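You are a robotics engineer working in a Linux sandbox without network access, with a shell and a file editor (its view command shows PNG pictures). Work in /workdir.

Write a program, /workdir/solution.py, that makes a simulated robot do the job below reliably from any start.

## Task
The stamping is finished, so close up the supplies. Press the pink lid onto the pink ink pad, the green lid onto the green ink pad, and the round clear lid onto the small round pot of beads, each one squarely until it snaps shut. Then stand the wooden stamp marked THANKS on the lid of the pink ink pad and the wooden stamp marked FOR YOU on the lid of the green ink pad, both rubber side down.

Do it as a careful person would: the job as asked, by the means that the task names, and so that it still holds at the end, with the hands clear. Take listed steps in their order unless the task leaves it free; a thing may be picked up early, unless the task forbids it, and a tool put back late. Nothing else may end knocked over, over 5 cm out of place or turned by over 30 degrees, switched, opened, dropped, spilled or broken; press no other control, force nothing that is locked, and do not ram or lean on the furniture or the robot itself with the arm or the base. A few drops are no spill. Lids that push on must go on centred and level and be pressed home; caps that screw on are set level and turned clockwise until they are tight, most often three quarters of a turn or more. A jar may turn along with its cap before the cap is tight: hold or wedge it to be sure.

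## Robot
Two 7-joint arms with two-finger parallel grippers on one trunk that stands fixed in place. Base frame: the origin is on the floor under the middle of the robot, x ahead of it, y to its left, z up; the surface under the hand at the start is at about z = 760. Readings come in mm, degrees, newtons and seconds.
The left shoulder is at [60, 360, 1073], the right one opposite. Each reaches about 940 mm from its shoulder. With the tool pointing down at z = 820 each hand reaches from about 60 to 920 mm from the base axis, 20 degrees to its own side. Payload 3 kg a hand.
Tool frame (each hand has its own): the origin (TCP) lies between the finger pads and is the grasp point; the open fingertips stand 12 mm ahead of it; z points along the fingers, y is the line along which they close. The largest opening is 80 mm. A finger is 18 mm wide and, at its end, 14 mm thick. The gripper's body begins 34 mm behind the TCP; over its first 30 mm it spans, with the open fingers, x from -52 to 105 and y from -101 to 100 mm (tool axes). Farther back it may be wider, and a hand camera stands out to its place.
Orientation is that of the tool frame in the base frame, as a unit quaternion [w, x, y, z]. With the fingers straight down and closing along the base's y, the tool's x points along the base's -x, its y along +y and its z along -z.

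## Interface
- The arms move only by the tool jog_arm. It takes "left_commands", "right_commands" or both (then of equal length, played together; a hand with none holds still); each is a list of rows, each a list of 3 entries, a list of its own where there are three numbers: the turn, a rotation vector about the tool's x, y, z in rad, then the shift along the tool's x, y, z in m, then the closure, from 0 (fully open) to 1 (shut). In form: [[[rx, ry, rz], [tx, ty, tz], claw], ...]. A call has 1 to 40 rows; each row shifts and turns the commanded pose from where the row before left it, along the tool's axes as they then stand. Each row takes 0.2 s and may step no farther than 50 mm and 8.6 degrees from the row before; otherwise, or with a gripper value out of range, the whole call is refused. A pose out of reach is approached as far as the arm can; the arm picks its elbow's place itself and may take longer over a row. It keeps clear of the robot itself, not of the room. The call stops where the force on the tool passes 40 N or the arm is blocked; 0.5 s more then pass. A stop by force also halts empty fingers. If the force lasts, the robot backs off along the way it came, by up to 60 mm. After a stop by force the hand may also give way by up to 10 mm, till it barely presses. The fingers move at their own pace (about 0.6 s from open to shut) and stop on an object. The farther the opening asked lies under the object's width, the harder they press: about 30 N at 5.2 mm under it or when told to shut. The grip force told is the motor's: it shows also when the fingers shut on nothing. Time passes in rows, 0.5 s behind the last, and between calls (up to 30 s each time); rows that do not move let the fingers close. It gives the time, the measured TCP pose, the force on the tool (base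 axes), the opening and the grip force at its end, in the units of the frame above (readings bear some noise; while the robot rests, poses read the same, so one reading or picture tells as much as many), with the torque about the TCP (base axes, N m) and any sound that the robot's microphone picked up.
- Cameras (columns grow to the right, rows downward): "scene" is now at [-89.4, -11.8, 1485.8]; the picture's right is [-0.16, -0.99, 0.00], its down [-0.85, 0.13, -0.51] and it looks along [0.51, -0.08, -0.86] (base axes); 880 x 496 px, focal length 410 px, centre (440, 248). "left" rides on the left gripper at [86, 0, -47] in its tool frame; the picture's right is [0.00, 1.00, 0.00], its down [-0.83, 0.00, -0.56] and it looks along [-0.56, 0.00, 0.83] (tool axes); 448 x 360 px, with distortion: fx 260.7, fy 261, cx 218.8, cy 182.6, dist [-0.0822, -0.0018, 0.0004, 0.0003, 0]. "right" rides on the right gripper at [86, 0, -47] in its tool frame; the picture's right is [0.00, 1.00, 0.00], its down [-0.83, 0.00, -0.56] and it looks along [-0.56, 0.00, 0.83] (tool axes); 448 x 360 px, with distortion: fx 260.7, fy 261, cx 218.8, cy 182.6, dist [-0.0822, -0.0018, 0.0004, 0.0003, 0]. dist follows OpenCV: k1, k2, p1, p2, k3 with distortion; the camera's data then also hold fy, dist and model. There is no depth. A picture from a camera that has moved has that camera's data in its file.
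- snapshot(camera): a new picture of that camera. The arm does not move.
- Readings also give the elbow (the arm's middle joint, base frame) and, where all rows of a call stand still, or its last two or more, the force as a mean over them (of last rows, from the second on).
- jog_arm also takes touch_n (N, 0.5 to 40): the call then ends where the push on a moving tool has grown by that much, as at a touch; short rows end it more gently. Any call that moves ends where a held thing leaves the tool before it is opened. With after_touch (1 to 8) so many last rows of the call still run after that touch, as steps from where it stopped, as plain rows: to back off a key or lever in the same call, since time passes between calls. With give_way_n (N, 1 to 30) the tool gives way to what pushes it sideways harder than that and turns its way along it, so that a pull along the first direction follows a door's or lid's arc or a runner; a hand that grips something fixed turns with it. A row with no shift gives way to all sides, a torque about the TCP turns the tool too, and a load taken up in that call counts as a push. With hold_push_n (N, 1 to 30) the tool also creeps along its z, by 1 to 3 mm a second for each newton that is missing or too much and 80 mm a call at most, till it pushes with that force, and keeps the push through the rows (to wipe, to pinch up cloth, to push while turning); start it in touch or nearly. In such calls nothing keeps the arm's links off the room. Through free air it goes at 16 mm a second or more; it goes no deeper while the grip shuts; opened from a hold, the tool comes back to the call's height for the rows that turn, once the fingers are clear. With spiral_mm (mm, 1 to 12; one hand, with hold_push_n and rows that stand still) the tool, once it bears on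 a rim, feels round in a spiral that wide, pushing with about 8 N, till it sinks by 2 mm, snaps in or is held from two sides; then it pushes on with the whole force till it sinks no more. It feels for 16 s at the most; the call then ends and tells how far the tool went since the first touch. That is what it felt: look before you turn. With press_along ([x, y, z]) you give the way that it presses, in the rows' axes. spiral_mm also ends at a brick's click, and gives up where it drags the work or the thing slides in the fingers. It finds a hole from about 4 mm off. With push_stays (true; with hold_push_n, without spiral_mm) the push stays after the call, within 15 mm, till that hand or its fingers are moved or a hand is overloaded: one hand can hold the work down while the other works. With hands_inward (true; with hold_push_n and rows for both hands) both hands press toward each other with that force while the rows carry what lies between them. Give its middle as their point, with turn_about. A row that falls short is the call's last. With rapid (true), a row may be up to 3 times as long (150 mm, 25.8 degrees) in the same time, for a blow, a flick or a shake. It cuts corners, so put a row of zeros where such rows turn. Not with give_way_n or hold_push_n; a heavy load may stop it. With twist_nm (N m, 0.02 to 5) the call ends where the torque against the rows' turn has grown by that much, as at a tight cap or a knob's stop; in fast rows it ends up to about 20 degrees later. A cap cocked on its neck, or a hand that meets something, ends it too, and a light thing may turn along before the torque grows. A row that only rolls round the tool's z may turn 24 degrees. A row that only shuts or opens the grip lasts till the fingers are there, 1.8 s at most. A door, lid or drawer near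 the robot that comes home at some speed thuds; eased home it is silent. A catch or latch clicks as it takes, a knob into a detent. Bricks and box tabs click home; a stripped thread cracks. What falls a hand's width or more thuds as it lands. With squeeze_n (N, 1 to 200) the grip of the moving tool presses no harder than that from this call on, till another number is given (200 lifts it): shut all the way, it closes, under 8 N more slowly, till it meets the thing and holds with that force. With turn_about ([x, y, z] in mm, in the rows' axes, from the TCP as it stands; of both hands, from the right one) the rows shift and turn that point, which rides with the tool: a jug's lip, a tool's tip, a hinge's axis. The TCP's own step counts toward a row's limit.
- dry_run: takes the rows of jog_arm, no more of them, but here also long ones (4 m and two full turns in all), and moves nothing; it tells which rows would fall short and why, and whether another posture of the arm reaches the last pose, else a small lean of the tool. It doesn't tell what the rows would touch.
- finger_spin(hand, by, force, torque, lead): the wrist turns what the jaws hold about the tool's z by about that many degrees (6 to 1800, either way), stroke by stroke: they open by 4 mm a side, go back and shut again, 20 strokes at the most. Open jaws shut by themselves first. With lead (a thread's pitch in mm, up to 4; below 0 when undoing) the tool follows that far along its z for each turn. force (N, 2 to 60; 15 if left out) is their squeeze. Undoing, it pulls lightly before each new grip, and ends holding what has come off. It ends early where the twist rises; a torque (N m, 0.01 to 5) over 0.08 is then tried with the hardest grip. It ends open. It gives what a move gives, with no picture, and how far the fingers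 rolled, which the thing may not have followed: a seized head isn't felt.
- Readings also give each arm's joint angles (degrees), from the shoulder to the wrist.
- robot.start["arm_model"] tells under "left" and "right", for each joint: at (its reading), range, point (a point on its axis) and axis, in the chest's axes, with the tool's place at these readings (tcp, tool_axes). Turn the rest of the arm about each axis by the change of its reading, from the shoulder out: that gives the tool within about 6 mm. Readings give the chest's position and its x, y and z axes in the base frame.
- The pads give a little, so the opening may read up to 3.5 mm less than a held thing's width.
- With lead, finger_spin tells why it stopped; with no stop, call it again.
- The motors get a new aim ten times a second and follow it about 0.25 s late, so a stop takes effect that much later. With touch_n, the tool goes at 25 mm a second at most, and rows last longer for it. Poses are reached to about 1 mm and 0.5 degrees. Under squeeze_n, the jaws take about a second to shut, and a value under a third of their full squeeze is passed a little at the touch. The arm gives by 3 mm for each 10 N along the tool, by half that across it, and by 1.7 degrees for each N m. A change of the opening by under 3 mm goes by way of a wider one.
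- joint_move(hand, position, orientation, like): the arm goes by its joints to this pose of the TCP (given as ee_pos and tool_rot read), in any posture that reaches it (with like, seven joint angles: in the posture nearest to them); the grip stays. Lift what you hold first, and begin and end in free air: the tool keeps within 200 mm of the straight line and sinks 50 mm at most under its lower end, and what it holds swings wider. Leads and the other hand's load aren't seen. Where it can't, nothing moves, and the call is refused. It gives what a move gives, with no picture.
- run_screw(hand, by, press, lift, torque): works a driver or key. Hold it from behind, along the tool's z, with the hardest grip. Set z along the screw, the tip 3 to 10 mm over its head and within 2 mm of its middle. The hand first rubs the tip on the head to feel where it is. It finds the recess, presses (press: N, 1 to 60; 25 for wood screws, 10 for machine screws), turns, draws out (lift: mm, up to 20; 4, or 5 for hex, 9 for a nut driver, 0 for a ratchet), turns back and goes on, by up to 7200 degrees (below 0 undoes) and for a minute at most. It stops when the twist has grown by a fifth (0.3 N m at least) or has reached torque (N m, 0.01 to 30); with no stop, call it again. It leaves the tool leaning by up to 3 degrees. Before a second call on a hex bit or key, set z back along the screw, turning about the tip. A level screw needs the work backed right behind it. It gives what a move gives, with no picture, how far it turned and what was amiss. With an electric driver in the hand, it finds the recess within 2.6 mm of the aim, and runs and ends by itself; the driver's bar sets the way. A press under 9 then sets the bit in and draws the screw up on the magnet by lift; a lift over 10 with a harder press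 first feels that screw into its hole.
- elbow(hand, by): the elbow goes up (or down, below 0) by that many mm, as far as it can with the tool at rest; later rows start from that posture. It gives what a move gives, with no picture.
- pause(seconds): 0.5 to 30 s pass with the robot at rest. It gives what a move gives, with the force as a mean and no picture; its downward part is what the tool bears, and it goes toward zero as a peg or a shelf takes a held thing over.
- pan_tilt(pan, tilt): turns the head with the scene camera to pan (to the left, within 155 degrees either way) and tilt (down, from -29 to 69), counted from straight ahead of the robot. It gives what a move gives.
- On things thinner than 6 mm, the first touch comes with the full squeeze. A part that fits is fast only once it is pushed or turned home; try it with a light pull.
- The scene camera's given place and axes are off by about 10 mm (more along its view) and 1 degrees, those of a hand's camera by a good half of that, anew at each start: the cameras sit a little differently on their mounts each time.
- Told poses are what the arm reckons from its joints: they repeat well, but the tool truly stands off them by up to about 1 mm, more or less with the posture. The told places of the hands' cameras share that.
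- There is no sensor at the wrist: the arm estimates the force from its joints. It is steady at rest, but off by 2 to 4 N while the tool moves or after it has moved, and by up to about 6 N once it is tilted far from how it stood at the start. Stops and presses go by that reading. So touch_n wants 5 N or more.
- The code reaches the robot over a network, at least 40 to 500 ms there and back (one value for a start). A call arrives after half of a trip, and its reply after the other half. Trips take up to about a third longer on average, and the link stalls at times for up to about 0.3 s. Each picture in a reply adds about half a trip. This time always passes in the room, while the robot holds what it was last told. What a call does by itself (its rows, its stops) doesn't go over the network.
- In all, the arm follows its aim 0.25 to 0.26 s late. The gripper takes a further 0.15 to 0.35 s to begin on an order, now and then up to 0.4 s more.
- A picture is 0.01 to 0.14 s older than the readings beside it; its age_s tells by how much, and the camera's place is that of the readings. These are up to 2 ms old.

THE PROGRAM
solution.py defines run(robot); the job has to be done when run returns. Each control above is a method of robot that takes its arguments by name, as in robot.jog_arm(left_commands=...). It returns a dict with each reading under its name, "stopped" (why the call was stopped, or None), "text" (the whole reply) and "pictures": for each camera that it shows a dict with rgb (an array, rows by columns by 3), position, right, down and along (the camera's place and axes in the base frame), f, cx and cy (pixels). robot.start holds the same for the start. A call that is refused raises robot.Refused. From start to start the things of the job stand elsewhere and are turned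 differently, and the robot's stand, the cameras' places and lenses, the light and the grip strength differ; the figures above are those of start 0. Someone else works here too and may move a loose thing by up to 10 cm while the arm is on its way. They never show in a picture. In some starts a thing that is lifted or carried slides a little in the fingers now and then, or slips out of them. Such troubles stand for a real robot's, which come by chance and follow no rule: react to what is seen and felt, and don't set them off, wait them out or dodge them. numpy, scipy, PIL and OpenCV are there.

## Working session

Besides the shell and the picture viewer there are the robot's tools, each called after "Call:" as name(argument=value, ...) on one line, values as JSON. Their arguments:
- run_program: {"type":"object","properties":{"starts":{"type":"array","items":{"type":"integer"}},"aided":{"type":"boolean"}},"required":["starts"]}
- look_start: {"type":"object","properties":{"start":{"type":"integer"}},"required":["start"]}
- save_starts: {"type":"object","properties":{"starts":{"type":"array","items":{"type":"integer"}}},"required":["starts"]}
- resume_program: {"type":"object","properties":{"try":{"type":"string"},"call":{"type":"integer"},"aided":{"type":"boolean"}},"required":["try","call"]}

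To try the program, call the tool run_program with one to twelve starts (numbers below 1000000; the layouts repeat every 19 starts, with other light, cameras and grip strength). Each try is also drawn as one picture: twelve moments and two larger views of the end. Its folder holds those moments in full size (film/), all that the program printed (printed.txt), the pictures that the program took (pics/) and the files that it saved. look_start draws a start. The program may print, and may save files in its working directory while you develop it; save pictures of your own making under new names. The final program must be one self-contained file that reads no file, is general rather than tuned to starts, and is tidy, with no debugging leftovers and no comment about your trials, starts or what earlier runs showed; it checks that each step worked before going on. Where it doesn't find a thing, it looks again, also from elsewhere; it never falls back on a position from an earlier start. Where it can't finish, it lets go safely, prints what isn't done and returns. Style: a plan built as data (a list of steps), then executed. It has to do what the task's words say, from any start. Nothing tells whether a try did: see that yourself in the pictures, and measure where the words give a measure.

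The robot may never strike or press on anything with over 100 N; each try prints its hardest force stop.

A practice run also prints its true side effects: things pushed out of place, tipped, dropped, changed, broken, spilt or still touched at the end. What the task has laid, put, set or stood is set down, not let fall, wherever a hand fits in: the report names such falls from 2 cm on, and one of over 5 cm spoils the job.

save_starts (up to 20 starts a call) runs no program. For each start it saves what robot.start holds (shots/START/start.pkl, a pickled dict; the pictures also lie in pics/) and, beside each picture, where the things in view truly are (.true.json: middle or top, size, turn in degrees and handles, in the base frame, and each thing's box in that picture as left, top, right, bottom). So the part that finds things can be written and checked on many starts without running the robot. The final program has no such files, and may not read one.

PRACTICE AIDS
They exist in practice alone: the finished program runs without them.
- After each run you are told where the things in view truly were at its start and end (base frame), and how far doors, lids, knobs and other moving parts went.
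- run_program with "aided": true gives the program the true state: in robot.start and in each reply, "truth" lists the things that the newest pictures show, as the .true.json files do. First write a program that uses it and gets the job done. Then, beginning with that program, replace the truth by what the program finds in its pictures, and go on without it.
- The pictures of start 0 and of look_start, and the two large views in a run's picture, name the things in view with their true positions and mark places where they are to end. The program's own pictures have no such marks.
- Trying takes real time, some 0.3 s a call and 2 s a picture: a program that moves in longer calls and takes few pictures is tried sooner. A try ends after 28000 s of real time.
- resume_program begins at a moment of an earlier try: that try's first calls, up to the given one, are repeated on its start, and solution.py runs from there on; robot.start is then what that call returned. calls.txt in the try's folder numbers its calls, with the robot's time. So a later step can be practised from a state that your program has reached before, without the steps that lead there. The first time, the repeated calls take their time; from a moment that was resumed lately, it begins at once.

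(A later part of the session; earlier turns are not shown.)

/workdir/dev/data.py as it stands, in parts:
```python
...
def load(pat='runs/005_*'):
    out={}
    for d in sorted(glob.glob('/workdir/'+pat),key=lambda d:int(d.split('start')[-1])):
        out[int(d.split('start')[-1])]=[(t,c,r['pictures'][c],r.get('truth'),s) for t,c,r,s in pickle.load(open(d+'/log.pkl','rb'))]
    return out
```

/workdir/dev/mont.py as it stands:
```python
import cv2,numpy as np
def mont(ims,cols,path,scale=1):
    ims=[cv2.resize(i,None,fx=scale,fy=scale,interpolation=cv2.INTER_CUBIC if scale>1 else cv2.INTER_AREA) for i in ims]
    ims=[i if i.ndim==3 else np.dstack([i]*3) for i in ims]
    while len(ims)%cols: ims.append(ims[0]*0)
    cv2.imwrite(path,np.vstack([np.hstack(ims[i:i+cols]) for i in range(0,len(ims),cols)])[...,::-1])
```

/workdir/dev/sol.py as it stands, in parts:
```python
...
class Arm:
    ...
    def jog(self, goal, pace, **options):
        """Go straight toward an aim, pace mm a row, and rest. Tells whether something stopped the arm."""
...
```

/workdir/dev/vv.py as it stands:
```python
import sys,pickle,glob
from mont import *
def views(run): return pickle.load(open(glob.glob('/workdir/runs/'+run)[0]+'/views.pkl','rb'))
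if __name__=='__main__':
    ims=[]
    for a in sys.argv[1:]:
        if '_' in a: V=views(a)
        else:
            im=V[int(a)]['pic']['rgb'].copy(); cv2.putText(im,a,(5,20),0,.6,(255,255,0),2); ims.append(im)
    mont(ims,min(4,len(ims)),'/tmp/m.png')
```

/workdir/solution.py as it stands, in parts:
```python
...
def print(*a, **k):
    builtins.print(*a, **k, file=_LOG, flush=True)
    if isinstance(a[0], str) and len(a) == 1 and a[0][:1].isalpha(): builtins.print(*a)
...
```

```bash
cd /workdir; for s in 1 2 3 4 5 6 7 8 9 10 11 13; do echo == $s; grep "inhand\| 22 \(touch\| \)\| 30 \(touch\| \)" runs/007_start$s/log.txt | sed 's/ inhand//; s/F \[.*\] w//' | tr -s ' ' | tr '\n' '|' | cut -c1-700; echo; done; grep -h TEXT runs/007_*/log.txt | head -3
```

```text
== 1
 v20 [-0.2 0.1 13. ] y-0.0 t0.2| v21 [-0.3 0.1 13. ] y-0.1 t0.2| #67 r [632.2, 73.3, 782.4] 59.3 22 touch snap| v26 [-0.5 0.1 13. ] y-0.2 t0.2| v27 [-0.6 0.1 13.1] y-0.2 t0.2| #98 r [580.6, -131.6, 782.4] 59.3 22 touch snap| v32 [ 0. 0.8 13.7] y1.2 t1.5| v33 [ 0. 0.8 13.7] y1.2 t1.2| #128 l [568.0, 276.5, 794.0] 61.2 22 touch snap|

== 2
 v35 [-0.2 0.1 13.5] y-0.1 t0.0| v36 [-0.4 0. 13.6] y0.0 t0.1| #108 l [634.4, 41.5, 783.2] 59.4 22 touch snap| v41 [ 0.6 0. 12.7] y0.0 t0.1| v42 [ 0.6 0. 12.6] y-0.0 t0.3| #138 r [540.1, -294.5, 782.3] 59.4 22 touch snap| v47 [ 0. 1. 14.3] y1.7 t1.8| v48 [ 0. 0.9 14.3] y1.7 t1.8| #168 l [673.0, 159.0, 794.7] 61.4 22 touch snap|

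== 3
 v20 [ 0.5 0. 12.4] y-0.1 t0.1| v21 [ 0.3 0.1 12.6] y0.1 t0.6| #66 l [599.5, 227.5, 782.4] 59.4 22 touch snap| v26 [ 0.1 0.1 12.7] y-0.1 t0.0| v27 [-0.1 0.1 12.9] y-0.0 t0.5| #96 r [448.7, -190.9, 782.4] 59.4 22 touch snap| v32 [-0.4 1. 13.7] y1.7 t2.0| v33 [-0.4 1.1 16.6] y3.2 t2.2| #126 l [556.6, 414.8, 796.4] 61.2 22 touch snap|

== 4
 v20 [-0.5 0.1 13.5] y0.1 t0.1| v21 [-0.5 0.1 13.5] y0.2 t0.2| #66 l [569.8, 107.4, 783.2] 59.5 22 touch snap| v26 [ 0.6 0.1 12.7] y-0.0 t0.1| v27 [ 0.5 0. 12.8] y-0.1 t0.2| #96 r [541.2, -16.1, 782.2] 59.5 22 touch snap| v32 [-0.3 0.9 14.1] y1.5 t1.4| v33 [-0.4 0.9 14.1] y1.6 t1.7| #126 l [573.3, 324.8, 794.1] 61.4 22 touch snap|

== 5
 v20 [-0.4 -0.2 13.5] y-0.1 t0.2| v21 [-0.5 -0.2 13.6] y-0.1 t0.3| #66 l [527.0, 123.6, 782.9] 59.2 22 touch snap| v26 [ 0. -0.3 13.5] y-0.0 t0.2| v27 [-0.1 -0.3 13.6] y0.0 t0.5| #97 l [545.7, -11.7, 783.4] 59.2 22 touch snap| v32 [-1.3 0.7 14.7] y1.7 t2.0| v33 [-1.3 0.7 14.8] y1.7 t1.9| #129 l [580.9, 273.3, 794.9] 61.2 22 touch snap|

== 6
 v20 [ 0.2 0.1 12.9] y0.0 t0.1| v21 [ 0.2 0.1 12.8] y0.0 t0.1| #66 l [480.5, 280.9, 782.5] 59.3 22 touch snap| v26 [ 0.2 0.1 12.3] y-0.1 t0.3| v27 [ 0.1 0.1 12.4] y-0.1 t0.1| #96 r [533.6, -80.9, 782.1] 59.5 22 touch snap| v32 [-0.6 1.1 14.2] y1.4 t1.6| v33 [-0.7 1.1 14.2] y1.5 t2.0| #126 l [526.9, 418.1, 794.1] 61.4 22 touch snap|

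== 7
 v20 [ 0.1 0.1 13. ] y-0.0 t0.3| v21 [ 0.1 0.1 13.1] y0.0 t0.2| #66 l [623.4, 78.8, 782.1] 59.4 22 touch snap| v26 [ 0.3 0.1 13. ] y0.0 t0.1| v105 [-1.3 1. 14.1] y1.4 t1.6| v106 [-1.3 1. 14.1] y1.4 t1.6| #308 l [551.5, 353.6, 794.8] 61.6 22 touch | #309 l [551.8, 354.4, 786.9] 61.6 30 snap|

== 8
 v20 [ 0.7 0.3 13.1] y0.1 t0.1| v108 [ 0.1 0.2 13. ] y0.0 t0.1| v112 [ 0.7 0.2 13.1] y0.0 t0.1| v188 [-1.4 1. 14.2] y1.5 t1.8| v189 [-0.6 0.9 17.1] y2.8 t1.6| #484 l [559.8, 454.4, 794.3] 61.3 22 touch snap|

== 9
 v20 [ 7.9 0.3 13.1] y0.0 t0.1| v21 [ 7.6 0.2 14. ] y-0.1 t2.2| v26 [-0.1 0.3 13.2] y-0.0 t0.1| v27 [-0.3 0.2 13.3] y0.0 t0.2| #97 l [592.3, 81.6, 782.5] 59.4 22 touch snap| v32 [-0.4 -0. 12.6] y-0.1 t0.2| v33 [-0.5 -0. 16.3] y-0.2 t0.5| #128 r [547.9, -269.3, 785.8] 59.4 22 touch snap| v38 [-1. 1.1 14.6] y1.4 t1.7| v39 [-1.3 1.1 19. ] y-4.7 t1.7| #158 l [586.7, 171.1, 798.3] 60.2 22 touch snap|

== 10
 v20 [-0.1 0.1 12.9] y0.0 t0.3| v21 [-0. 0.1 12.9] y0.0 t0.4| #66 l [577.4, 72.6, 782.4] 59.4 22 touch snap| v26 [-0.5 -0.2 11.9] y-0.0 t0.1| v27 [-0.6 -0.3 12. ] y-0.1 t0.3| #97 r [615.4, -295.3, 781.5] 59.4 22 touch snap| v32 [-0. 1. 14.] y1.5 t1.6| v33 [-0.2 1. 14.1] y1.6 t2.2| #127 l [615.2, 357.9, 793.7] 61.5 22 touch snap|

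== 11
 v20 [ 0.4 0. 12.2] y-0.0 t0.0| v21 [ 0.3 0. 12.2] y-0.0 t0.1| #68 l [603.9, -9.9, 781.8] 59.1 22 touch snap| v29 [ 0.7 0.1 13.4] y-0.0 t0.1| v30 [ 0.5 0. 13.4] y-0.1 t0.4| #106 r [611.2, -151.1, 782.6] 59.1 22 touch snap| v35 [-1.5 -0.7 14.8] y-2.6 t2.3| v36 [-1.5 -0.7 14.8] y-2.6 t2.7| #137 r [612.0, 112.3, 794.4] 61.1 22 touch snap|

== 13
 v20 [ 0.3 0. 12.9] y0.0 t0.2| v21 [ 0.3 0. 13. ] y-0.0 t0.2| #66 l [665.3, 288.3, 782.3] 59.3 22 touch snap| v26 [-0.4 -0. 13.5] y0.0 t0.3| v27 [-0.5 -0. 13.7] y0.0 t0.2| #96 r [608.6, -320.8, 782.5] 59.3 22 touch snap| v32 [-0.6 1. 13.9] y1.7 t1.6| v33 [-0.7 1. 14. ] y1.8 t1.7| #126 l [515.2, 402.1, 794.1] 61.2 22 touch snap|

   TEXT clock: 990.7 left_ee_pos: [402.4, 621.4, 999.4] left_tool_rot: [-0.001, 0.003, 1.0, -0.003] left_force: [-1.0, -3.2, -0.7] left_torque: [0.33, -0.03, 0.15] left_width: 71.5 left_finger_force: 0.0 left_joint angles: [-112.7, -45.9, 70.9, 142.2, 47.9, 66.4, -73.7] left_elbow: [212.0, 198.0, 1311.8] right_ee_pos: [599.4, 59.5, 818.9] right_tool_rot: [0.001, 0.877, -0.48, 0.004] right_force: [-0.9, 1.
   TEXT clock: 991.6 left_ee_pos: [402.4, 621.2, 999.5] left_tool_rot: [-0.001, 0.003, 1.0, -0.003] left_force: [-0.6, -2.9, -0.7] left_torque: [0.18, 0.08, 0.09] left_width: 71.5 left_finger_force: 0.1 left_joint angles: [-112.7, -45.9, 70.9, 142.2, 47.9, 66.4, -73.7] left_elbow: [212.0, 198.0, 1311.8] right_ee_pos: [599.3, 59.2, 819.8] right_tool_rot: [0.0, 0.877, -0.48, 0.001] right_force: [-1.6, 2.0, 
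   TEXT clock: 992.5 left_ee_pos: [402.4, 621.3, 999.5] left_tool_rot: [-0.001, 0.003, 1.0, -0.003] left_force: [-0.5, -2.4, -0.1] left_torque: [0.1, 0.08, 0.05] left_width: 71.5 left_finger_force: 0.1 left_joint angles: [-112.7, -45.9, 70.9, 142.2, 47.9, 66.4, -73.7] left_elbow: [212.0, 198.0, 1311.8] right_ee_pos: [599.3, 59.1, 819.7] right_tool_rot: [0.0, 0.877, -0.48, 0.001] right_force: [-1.6, 2.1, 0
```

```bash
cd /workdir; for s in 3 6 7 8 13; do echo == $s; grep -A3 "slipped" runs/007_start$s/log.txt | cut -c1-110 | grep " v"; done;  grep -A22 "green lid: it slipped" runs/007_start7/log.txt | cut -c1-150; grep -m1 TEXT -B3 runs/007_start7/log.txt | cut -c1-100
```

```text
== 3
 v39 #155 H154 
 v40 #157 H155 
 v41 #159 H369 grelid 449 -191 7.2 t0; FORamp 567 -293 -0.1 t0
 v223 #584 H154 grelid 449 -190 9.3 t0
 v224 #586 H154 
 v225 #588 H369 grelid 449 -191 7.7 t0
== 6
 v39 #156 H156 
 v40 #158 H156 THAamp 507 -410 0.9 t0
 v41 #161 H154 pinlid 480 281 9.7 t0
 v44 #181 H157 FORamp 480 -224 0.1 t0
 v45 #183 H157 FORamp 480 -224 0.9 t0
 v46 #185 H372 grelid 534 -81 7.9 t0; FORamp 480 -226 4.6 t0
== 7
 v27 #94 H155 grelid 548 -69 8.1 t14
 v29 confirm green lid [547.9 -68.7 768. ] y72.5 t13.9 TRUE [546.0, -69.0, 772.0] -108.0
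 v124 #425 H156 
 v125 #427 H157 THAamp 554 -247 1.4 t0
 v126 #431 H155 pinlid 622 79 9.4 t0
 v133 #479 H155 
 v134 #481 H156 THAamp 560 -190 1.6 t0
 v135 #485 H156 pinlid 622 79 9.5 t0
== 8
 v21 #66 H153 
 v22 #68 H153 
 v23 #70 H368 grelid 429 -59 0.4 t0; clelid 432 245 11.9 t0; clelid 434 242 17.6 t0; clelid 431 247 7.5 t0; FO
 v109 #272 H154 grelid 428 -122 0.4 t0
 v110 #274 H155 grepad 431 -272 0.2 t0; FORamp 540 -158 -0.1 t0; FORamp 541 -157 -0.3 t0
 v113 #293 H154 FORamp 540 -158 -0.1 t0
 v114 #295 H155 
 v115 #297 H370 
== 13
 v44 #184 H156 
 v45 #186 H156 
 v46 #188 H370 pinlid 664 288 8.3 t0; clelid 514 397 24.4 t0; clelid 513 401 19.8 t0; clelid 512 406 14.6 t0
green lid: it slipped out of the fingers
 v27 #94 H155 grelid 548 -69 8.1 t14
ROUTE green lid ('right', 0, 0, 60, 2.0, 72) t=225
 v29 confirm green lid [547.9 -68.7 768. ] y72.5 t13.9 TRUE [546.0, -69.0, 772.0] -108.0
   home [547.9 -68.7 811.3] yaw 72 err [0.  0.5 1.5]
   #107 r [548.7, -68.6, 786.3] F [-0.9, 1.1, 1.7] w 64.0 8  
   #108 r [548.5, -68.4, 786.0] F [-2.5, -0.8, 6.4] w 63.6 7  
   #109 r [549.8, -66.9, 791.5] F [1.9, 3.6, 6.1] w 0.9 None the force on the tool passed its limit at 54 N (the readings 
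green lid: the fingers did not close on the green lid
   #110 r [551.4, -66.9, 793.0] F [-0.9, 0.5, 2.5] w 1.1 None the force on the tool passed its limit at 40 N (the readings 
 v30 #114 H156 
 v31 #116 H156 
 v32 #118 H370 pinlid 623 79 9.7 t0; clelid 483 191 10.8 t0; clelid 482 194 6.5 t0; clelid 484 187 16.0 t0; THAamp 551 -279 -2.3 t0; THAamp 551 -277 1
 v33 #122 H371 clelid 482 198 11.0 t0; pinlid 621 79 8.5 t0; clelid 481 199 5.8 t0; clelid 484 197 17.0 t0; beapot 550 356 -0.0 t0
 v34 #124 H371 clelid 483 207 11.0 t0; clelid 482 204 6.0 t0; beapot 550 355 0.0 t0; clelid 485 210 15.5 t0
 v35 #127 H369 pinlid 623 79 9.0 t0; THAamp 550 -278 -1.4 t0
 v36 #129 H370 THAamp 550 -278 -1.4 t0; FORamp 491 -450 -3.9 t0
 v37 #131 H370 THAamp 550 -278 -1.3 t0; FORamp 490 -451 -5.3 t0
 v38 #133 H370 THAamp 551 -279 -0.4 t0; FORamp 493 -451 -3.4 t0
 v39 #136 H370 clelid 480 193 12.8 t0; clelid 480 190 18.3 t0; clelid 480 196 7.8 t0; THAamp 548 -280 -2.8 t0; THAamp 548 -280 -2.8 t0; pinlid 621 79 
 v40 #138 H371 clelid 479 203 14.3 t0; beapot 550 354 -0.0 t0; clelid 479 202 9.2 t0; clelid 479 203 17.9 t0
 v41 #140 H370 pinlid 621 79 7.3 t0; clelid 485 204 12.4 t0; beapot 550 355 0.0 t0; clelid 484 202 7.8 t0; clelid 487 205 16.4 t0
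green lid: the green lid is nowhere to be seen
   #332 r [550.7, -277.6, 781.0] F [-1.8, 1.9, 1.2] w 42.0 8  
   #333 r [550.6, -277.6, 778.7] F [-1.5, 1.7, 2.3] w 42.0 7  
 picked [ 550.6 -277.6  778.6] 27.7 held [ 0.4  0.  18.6] seen None
   TEXT clock: 990.7 left_ee_pos: [402.4, 621.4, 999.4] left_tool_rot: [-0.001, 0.003, 1.0, -0.003] 
```

```bash
cd /workdir/dev; python vv.py 007_start3 39 40 41 224 007_start6 46 007_start13 44 45 46 007_start7 27 29 30 31 007_start8 21 22 113 114; sed -n '330,338p' ../runs/007_start7/calls.txt; grep -m3 "ROUTE THANKS" ../runs/007_start7/log.txt; grep CAL ../runs/007_start2/log.txt
```

```text
330 977.1 s jog_arm
331 978.4 s jog_arm
332 980.8 s jog_arm
333 982.5 s jog_arm
334 984.6 s jog_arm
335 986.3 s jog_arm
336 990.7 s jog_arm
337 991.6 s jog_arm
338 992.5 s jog_arm
ROUTE THANKS stamp ('right', 0, 0, 28, 7.0, 126) t=958
ROUTE THANKS stamp ('right', 0, 0, 28, 7.0, 126) t=1020
ROUTE THANKS stamp ('right', 0, 0, 28, 7.0, 126) t=1083
CAL 6 [ 4.1  3.8 -4.3 -0.3  1.2 -0.3] err 150.72
CAL 6 [ 4.2  3.1 -3.5 -0.3  1.2 -0.4] err 154.41
CAL 5 [ 5.5  2.8 -3.  -0.3  0.8 -0.5] err 0.14
CAL 5 [ 1.6  3.3  6.8 -0.  -0.   0. ] err 0.21
```

View /tmp/m.png

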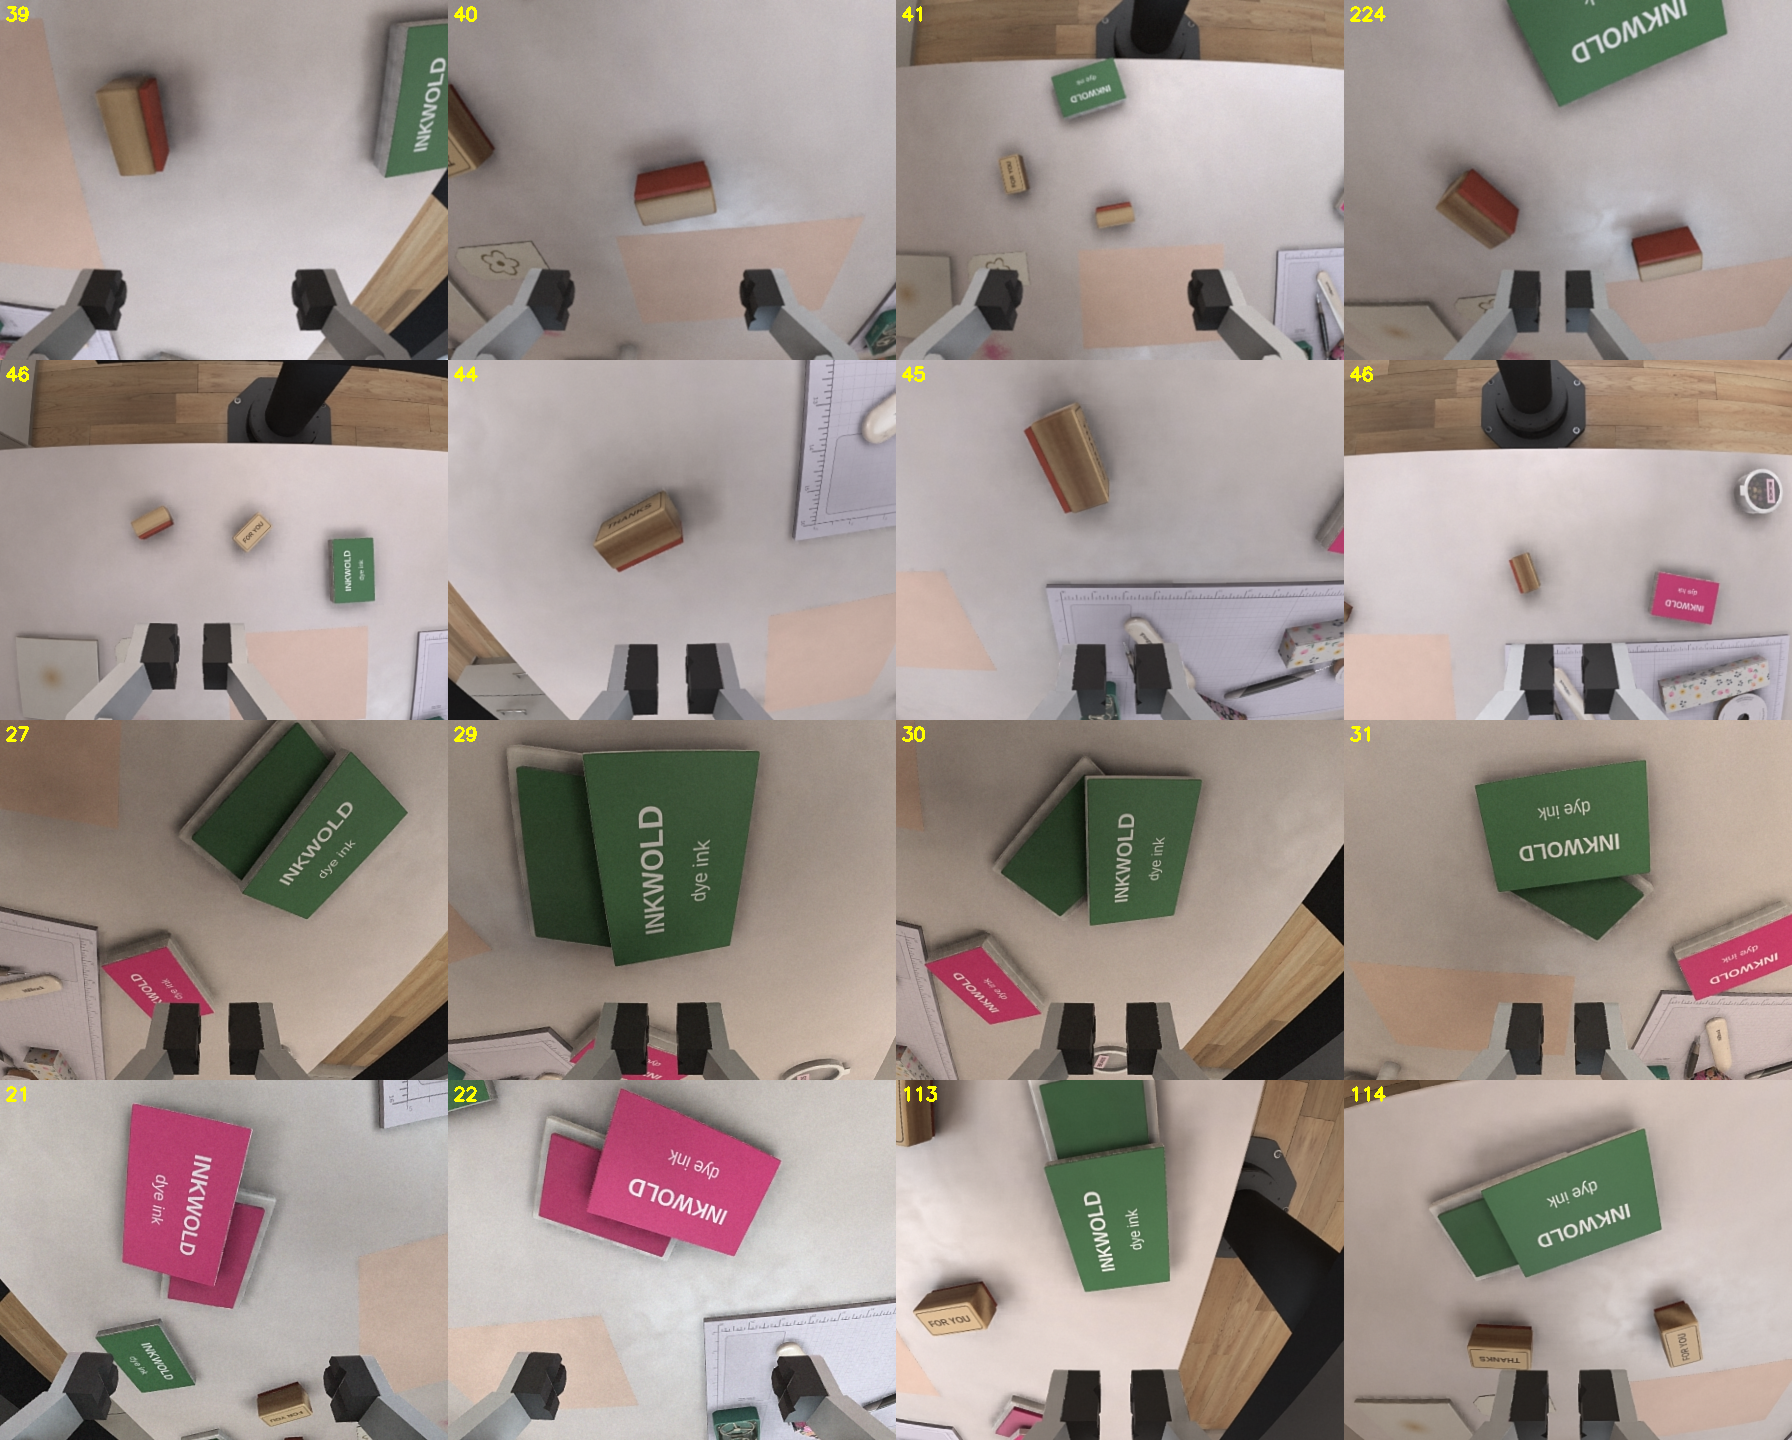

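```bash
cd /workdir; cat dev/sol.py > solution.py; cat >> solution.py <<'E'
def run(robot):
    a=Arm(robot,'right'); a.opening=0
    print(robot.start['right_joint angles'],robot.start['right_elbow'])
    rd=a.read
    def read(r):
        rd(r); t=r['text']; print(r['right_ee_pos'],r['right_joint angles'],r['right_elbow'],[l for l in t.split('\n') if not l.startswith(('left_','right_','chest','head','clock'))])
    a.read=read
    a.jog(np.r_[604,108,820,126,0,0],20)
    read(robot.elbow(hand='right',by=-60))
    a.jog(np.r_[604,108,820,126,0,0],20)
E
python - <<'E'
import pickle
st=pickle.load(open('/workdir/shots/7/start.pkl','rb'))
m=st['arm_model']['right']
for k,v in m.items(): print(k,v)
E
```

```text
at [10.92, -3.41, 4.96, 127.18, 0.29, 56.06, 15.57]
range [[-164.0, 164.0], [-99.0, 99.0], [-164.0, 164.0], [6.0, 174.0], [-164.0, 164.0], [-33.0, 179.0], [-209.0, 119.0]]
point [[60.0, -360.0, 0.0], [60.0, -360.0, 0.0], [41.6, -363.6, 315.4], [120.8, -341.0, 320.3], [472.1, -242.0, 175.3], [472.1, -242.0, 175.3], [557.1, -218.2, 68.6]]
axis [[0.0, 0.0, 1.0], [-0.1894, 0.9819, 0.0], [-0.0583, -0.0112, 0.9982], [-0.2733, 0.9619, -0.0051], [0.8002, 0.2244, -0.5562], [-0.2706, 0.9627, -0.0009], [0.0028, -0.0002, -1.0]]
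slides [False, False, False, False, False, False, False]
tcp [557.4, -218.2, -31.4]
tool_axes [[-1.0, -0.0023, -0.0028], [-0.0023, 1.0, -0.0002], [0.0028, -0.0002, -1.0]]
```

Call:
resume_program(try="007_start7", call=335, aided=true)

```text
start 7: the program crashed; ended at 986 s after 0 calls; force stops 2, the hardest at 54 N; side effects: thanks stamp is still touched; picture: runs/008_start7/film.png
truly, at the start (base frame, mm): ink pad middle [622.0, 79.0, 767.0], turned -54.0 degrees; ink pad middle [583.0, -80.0, 767.0], turned 62.0 degrees; bead pot middle [551.0, 355.0, 773.0], turned -66.0 degrees; rubber stamp middle [549.0, -278.0, 773.0], turned 99.0 degrees; ink pad lid middle [480.0, 50.0, 764.0], turned -90.0 degrees; rubber stamp middle [491.0, -449.0, 773.0], turned 169.0 degrees; ink pad lid middle [480.0, -110.0, 764.0], turned -90.0 degrees; bone folder middle [779.0, 143.0, 768.0], turned -148.0 degrees; flowered gift box lid middle [739.0, 338.0, 784.0], turned to -0.0 degrees (shut 0.0, open 135.0); flowered gift box middle [741.0, 338.0, 774.0], turned -79.0 degrees; ball stylus middle [809.0, 118.0, 770.0], turned -164.0 degrees; grid pad middle [820.0, 252.0, 762.0], turned -90.0 degrees; bead pot lid middle [477.0, 200.0, 763.0], turned -90.0 degrees; paper piercer middle [832.0, 284.0, 770.0], turned -64.0 degrees; finished gift middle [896.0, 208.0, 782.0], turned -132.0 degrees; ribbon middle [800.0, 387.0, 771.0], its own corners [[770.0, 402.0, 776.0], [770.0, 402.0, 767.0], [781.0, 357.0, 767.0], [780.0, 357.0, 776.0]], 13% lying open
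truly, at the end (base frame, mm): ink pad middle [622.0, 79.0, 767.0], turned -54.0 degrees; ink pad middle [573.0, -61.0, 767.0], turned 60.0 degrees; bead pot middle [552.0, 354.0, 773.0], turned -66.0 degrees; rubber stamp middle [549.0, -278.0, 814.0], turned 98.0 degrees; ink pad lid middle [622.0, 79.0, 773.0], turned -54.0 degrees; rubber stamp middle [491.0, -449.0, 773.0], turned 169.0 degrees; ink pad lid middle [534.0, -70.0, 772.0], turned -77.0 degrees; peach paper sheet middle [745.0, -150.0, 760.0], its own corners [[667.0, -48.0, 761.0], [675.0, -258.0, 760.0], [823.0, -253.0, 760.0], [815.0, -43.0, 760.0]], 100% lying open; top small drawer cabinet drawer middle [568.0, -410.0, 537.0], slid to 0.0 (shut 0.0, open 315.0); glue stick middle [890.0, -280.0, 808.0], turned -90.0 degrees; bead pot lid middle [552.0, 351.0, 784.0], turned 1.0 degrees; second small drawer cabinet drawer middle [568.0, -410.0, 441.0], slid to 0.0 (shut 0.0, open 315.0); bead dish middle [980.0, -350.0, 772.0], turned -90.0 degrees
truly, parts that move: flowered gift box lid turns from 0 (shut) to 135 (open) degrees: -0 at the start, -0 to -0 on the way, -0 at the end; top small drawer cabinet drawer slides from 0 (shut) to 315 (open) mm: 0 at the start, 0 to 0 on the way, 0 at the end; second small drawer cabinet drawer slides from 0 (shut) to 315 (open) mm: 0 at the start, 0 to 0 on the way, 0 at the end
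Traceback (most recent call last):
  File "solution.py", line 991, in run
    a=Arm(robot,'right'); a.opening=0
  File "solution.py", line 514, in __init__
    picture = robot.start["pictures"][side]
              ~~~~~~~~~~~~~~~~~~~~~~~^^^^^^
KeyError: 'right'
```

```bash
cd /workdir; sed -i "s/^    a=Arm(robot,'right'); a.opening=0/    robot.start['pictures']=robot.snapshot(camera='right')['pictures']; a=Arm(robot,'right'); a.opening=0/" solution.py; tail -12 solution.py | cut -c1-120
```

```text
    if not left_undone:
        print("All three lids are shut and both stamps stand on their pads.")
def run(robot):
    robot.start['pictures']=robot.snapshot(camera='right')['pictures']; a=Arm(robot,'right'); a.opening=0
    print(robot.start['right_joint angles'],robot.start['right_elbow'])
    rd=a.read
    def read(r):
        rd(r); t=r['text']; print(r['right_ee_pos'],r['right_joint angles'],r['right_elbow'],[l for l in t.split('\n') i
    a.read=read
    a.jog(np.r_[604,108,820,126,0,0],20)
    read(robot.elbow(hand='right',by=-60))
    a.jog(np.r_[604,108,820,126,0,0],20)
```

Call:
resume_program(try="007_start7", call=335, aided=true)

```text
start 7: the program ran to its end; ended at 995 s after 4 calls; force stops 0; side effects: thanks stamp is still touched; picture: runs/009_start7/film.png
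truly, at the start (base frame, mm): ink pad middle [622.0, 79.0, 767.0], turned -54.0 degrees; ink pad middle [583.0, -80.0, 767.0], turned 62.0 degrees; bead pot middle [551.0, 355.0, 773.0], turned -66.0 degrees; rubber stamp middle [549.0, -278.0, 773.0], turned 99.0 degrees; ink pad lid middle [480.0, 50.0, 764.0], turned -90.0 degrees; rubber stamp middle [491.0, -449.0, 773.0], turned 169.0 degrees; ink pad lid middle [480.0, -110.0, 764.0], turned -90.0 degrees; bone folder middle [779.0, 143.0, 768.0], turned -148.0 degrees; flowered gift box lid middle [739.0, 338.0, 784.0], turned to -0.0 degrees (shut 0.0, open 135.0); flowered gift box middle [741.0, 338.0, 774.0], turned -79.0 degrees; ball stylus middle [809.0, 118.0, 770.0], turned -164.0 degrees; grid pad middle [820.0, 252.0, 762.0], turned -90.0 degrees; bead pot lid middle [477.0, 200.0, 763.0], turned -90.0 degrees; paper piercer middle [832.0, 284.0, 770.0], turned -64.0 degrees; finished gift middle [896.0, 208.0, 782.0], turned -132.0 degrees; ribbon middle [800.0, 387.0, 771.0], its own corners [[770.0, 402.0, 776.0], [770.0, 402.0, 767.0], [781.0, 357.0, 767.0], [780.0, 357.0, 776.0]], 13% lying open
truly, at the end (base frame, mm): ink pad middle [622.0, 79.0, 767.0], turned -54.0 degrees; ink pad middle [573.0, -61.0, 767.0], turned 60.0 degrees; bead pot middle [552.0, 354.0, 773.0], turned -66.0 degrees; rubber stamp middle [595.0, 61.0, 814.0], turned 123.0 degrees; ink pad lid middle [622.0, 79.0, 773.0], turned -54.0 degrees; ink pad lid middle [534.0, -70.0, 772.0], turned -77.0 degrees; bone folder middle [779.0, 143.0, 768.0], turned -148.0 degrees; ball stylus middle [809.0, 118.0, 770.0], turned -164.0 degrees; peach paper sheet middle [745.0, -150.0, 760.0], its own corners [[667.0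, -48.0, 761.0], [675.0, -258.0, 760.0], [823.0, -253.0, 760.0], [815.0, -43.0, 760.0]], 100% lying open; tape runner middle [885.0, 72.0, 773.0], turned 6.0 degrees; bead pot lid middle [552.0, 351.0, 784.0], turned 1.0 degrees; grid pad middle [820.0, 252.0, 762.0], turned -90.0 degrees; flowered gift box lid middle [739.0, 338.0, 784.0], turned to -0.0 degrees (shut 0.0, open 135.0); flowered gift box middle [741.0, 338.0, 774.0], turned -79.0 degrees; paper piercer middle [832.0, 284.0, 770.0], turned -64.0 degrees; finished gift middle [896.0, 208.0, 782.0], turned -132.0 degrees
truly, parts that move: flowered gift box lid turns from 0 (shut) to 135 (open) degrees: -0 at the start, -0 to -0 on the way, -0 at the end; top small drawer cabinet drawer slides from 0 (shut) to 315 (open) mm: 0 at the start, 0 to 0 on the way, 0 at the end; second small drawer cabinet drawer slides from 0 (shut) to 315 (open) mm: 0 at the start, 0 to 0 on the way, 0 at the end
[109.2, -80.2, -99.3, 130.6, -88.7, 76.8, -39.3] [239.9, -628.9, 1114.0]
[596.2, 60.0, 819.2] [163.6, -96.4, -90.3, 90.0, -96.4, 89.8, -49.1] [384.9, -369.0, 1037.0] ['right hand out of reach, approached as far as the arm can: row 18 (row 18: joint 1 at its end (1 is at the shoulder); short by 9.0 mm and 1.0 degrees)', "right joints allow a turn about the tool's z of: [160.0, -160.0]", 'stops so far: 2, the hardest at 54 N']
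[596.1, 60.1, 819.4] [163.7, -98.5, -88.4, 90.0, -98.5, 91.6, -49.3] [382.9, -369.0, 1029.1] ['right hand out of reach, approached as far as the arm can: row 1', 'stops so far: 2, the hardest at 54 N']
[596.3, 61.2, 819.6] [163.8, -96.6, -90.1, 89.8, -96.6, 90.0, -49.1] [384.0, -368.0, 1037.2] ['right hand out of reach, approached as far as the arm can: row 1 (row 1: joint 1, 2 at its end (1 is at the shoulder); short by 16.0 mm and 1.0 degrees)', "right joints allow a turn about the tool's z of: [160.0, -160.0]", 'stops so far: 2, the hardest at 54 N']
```

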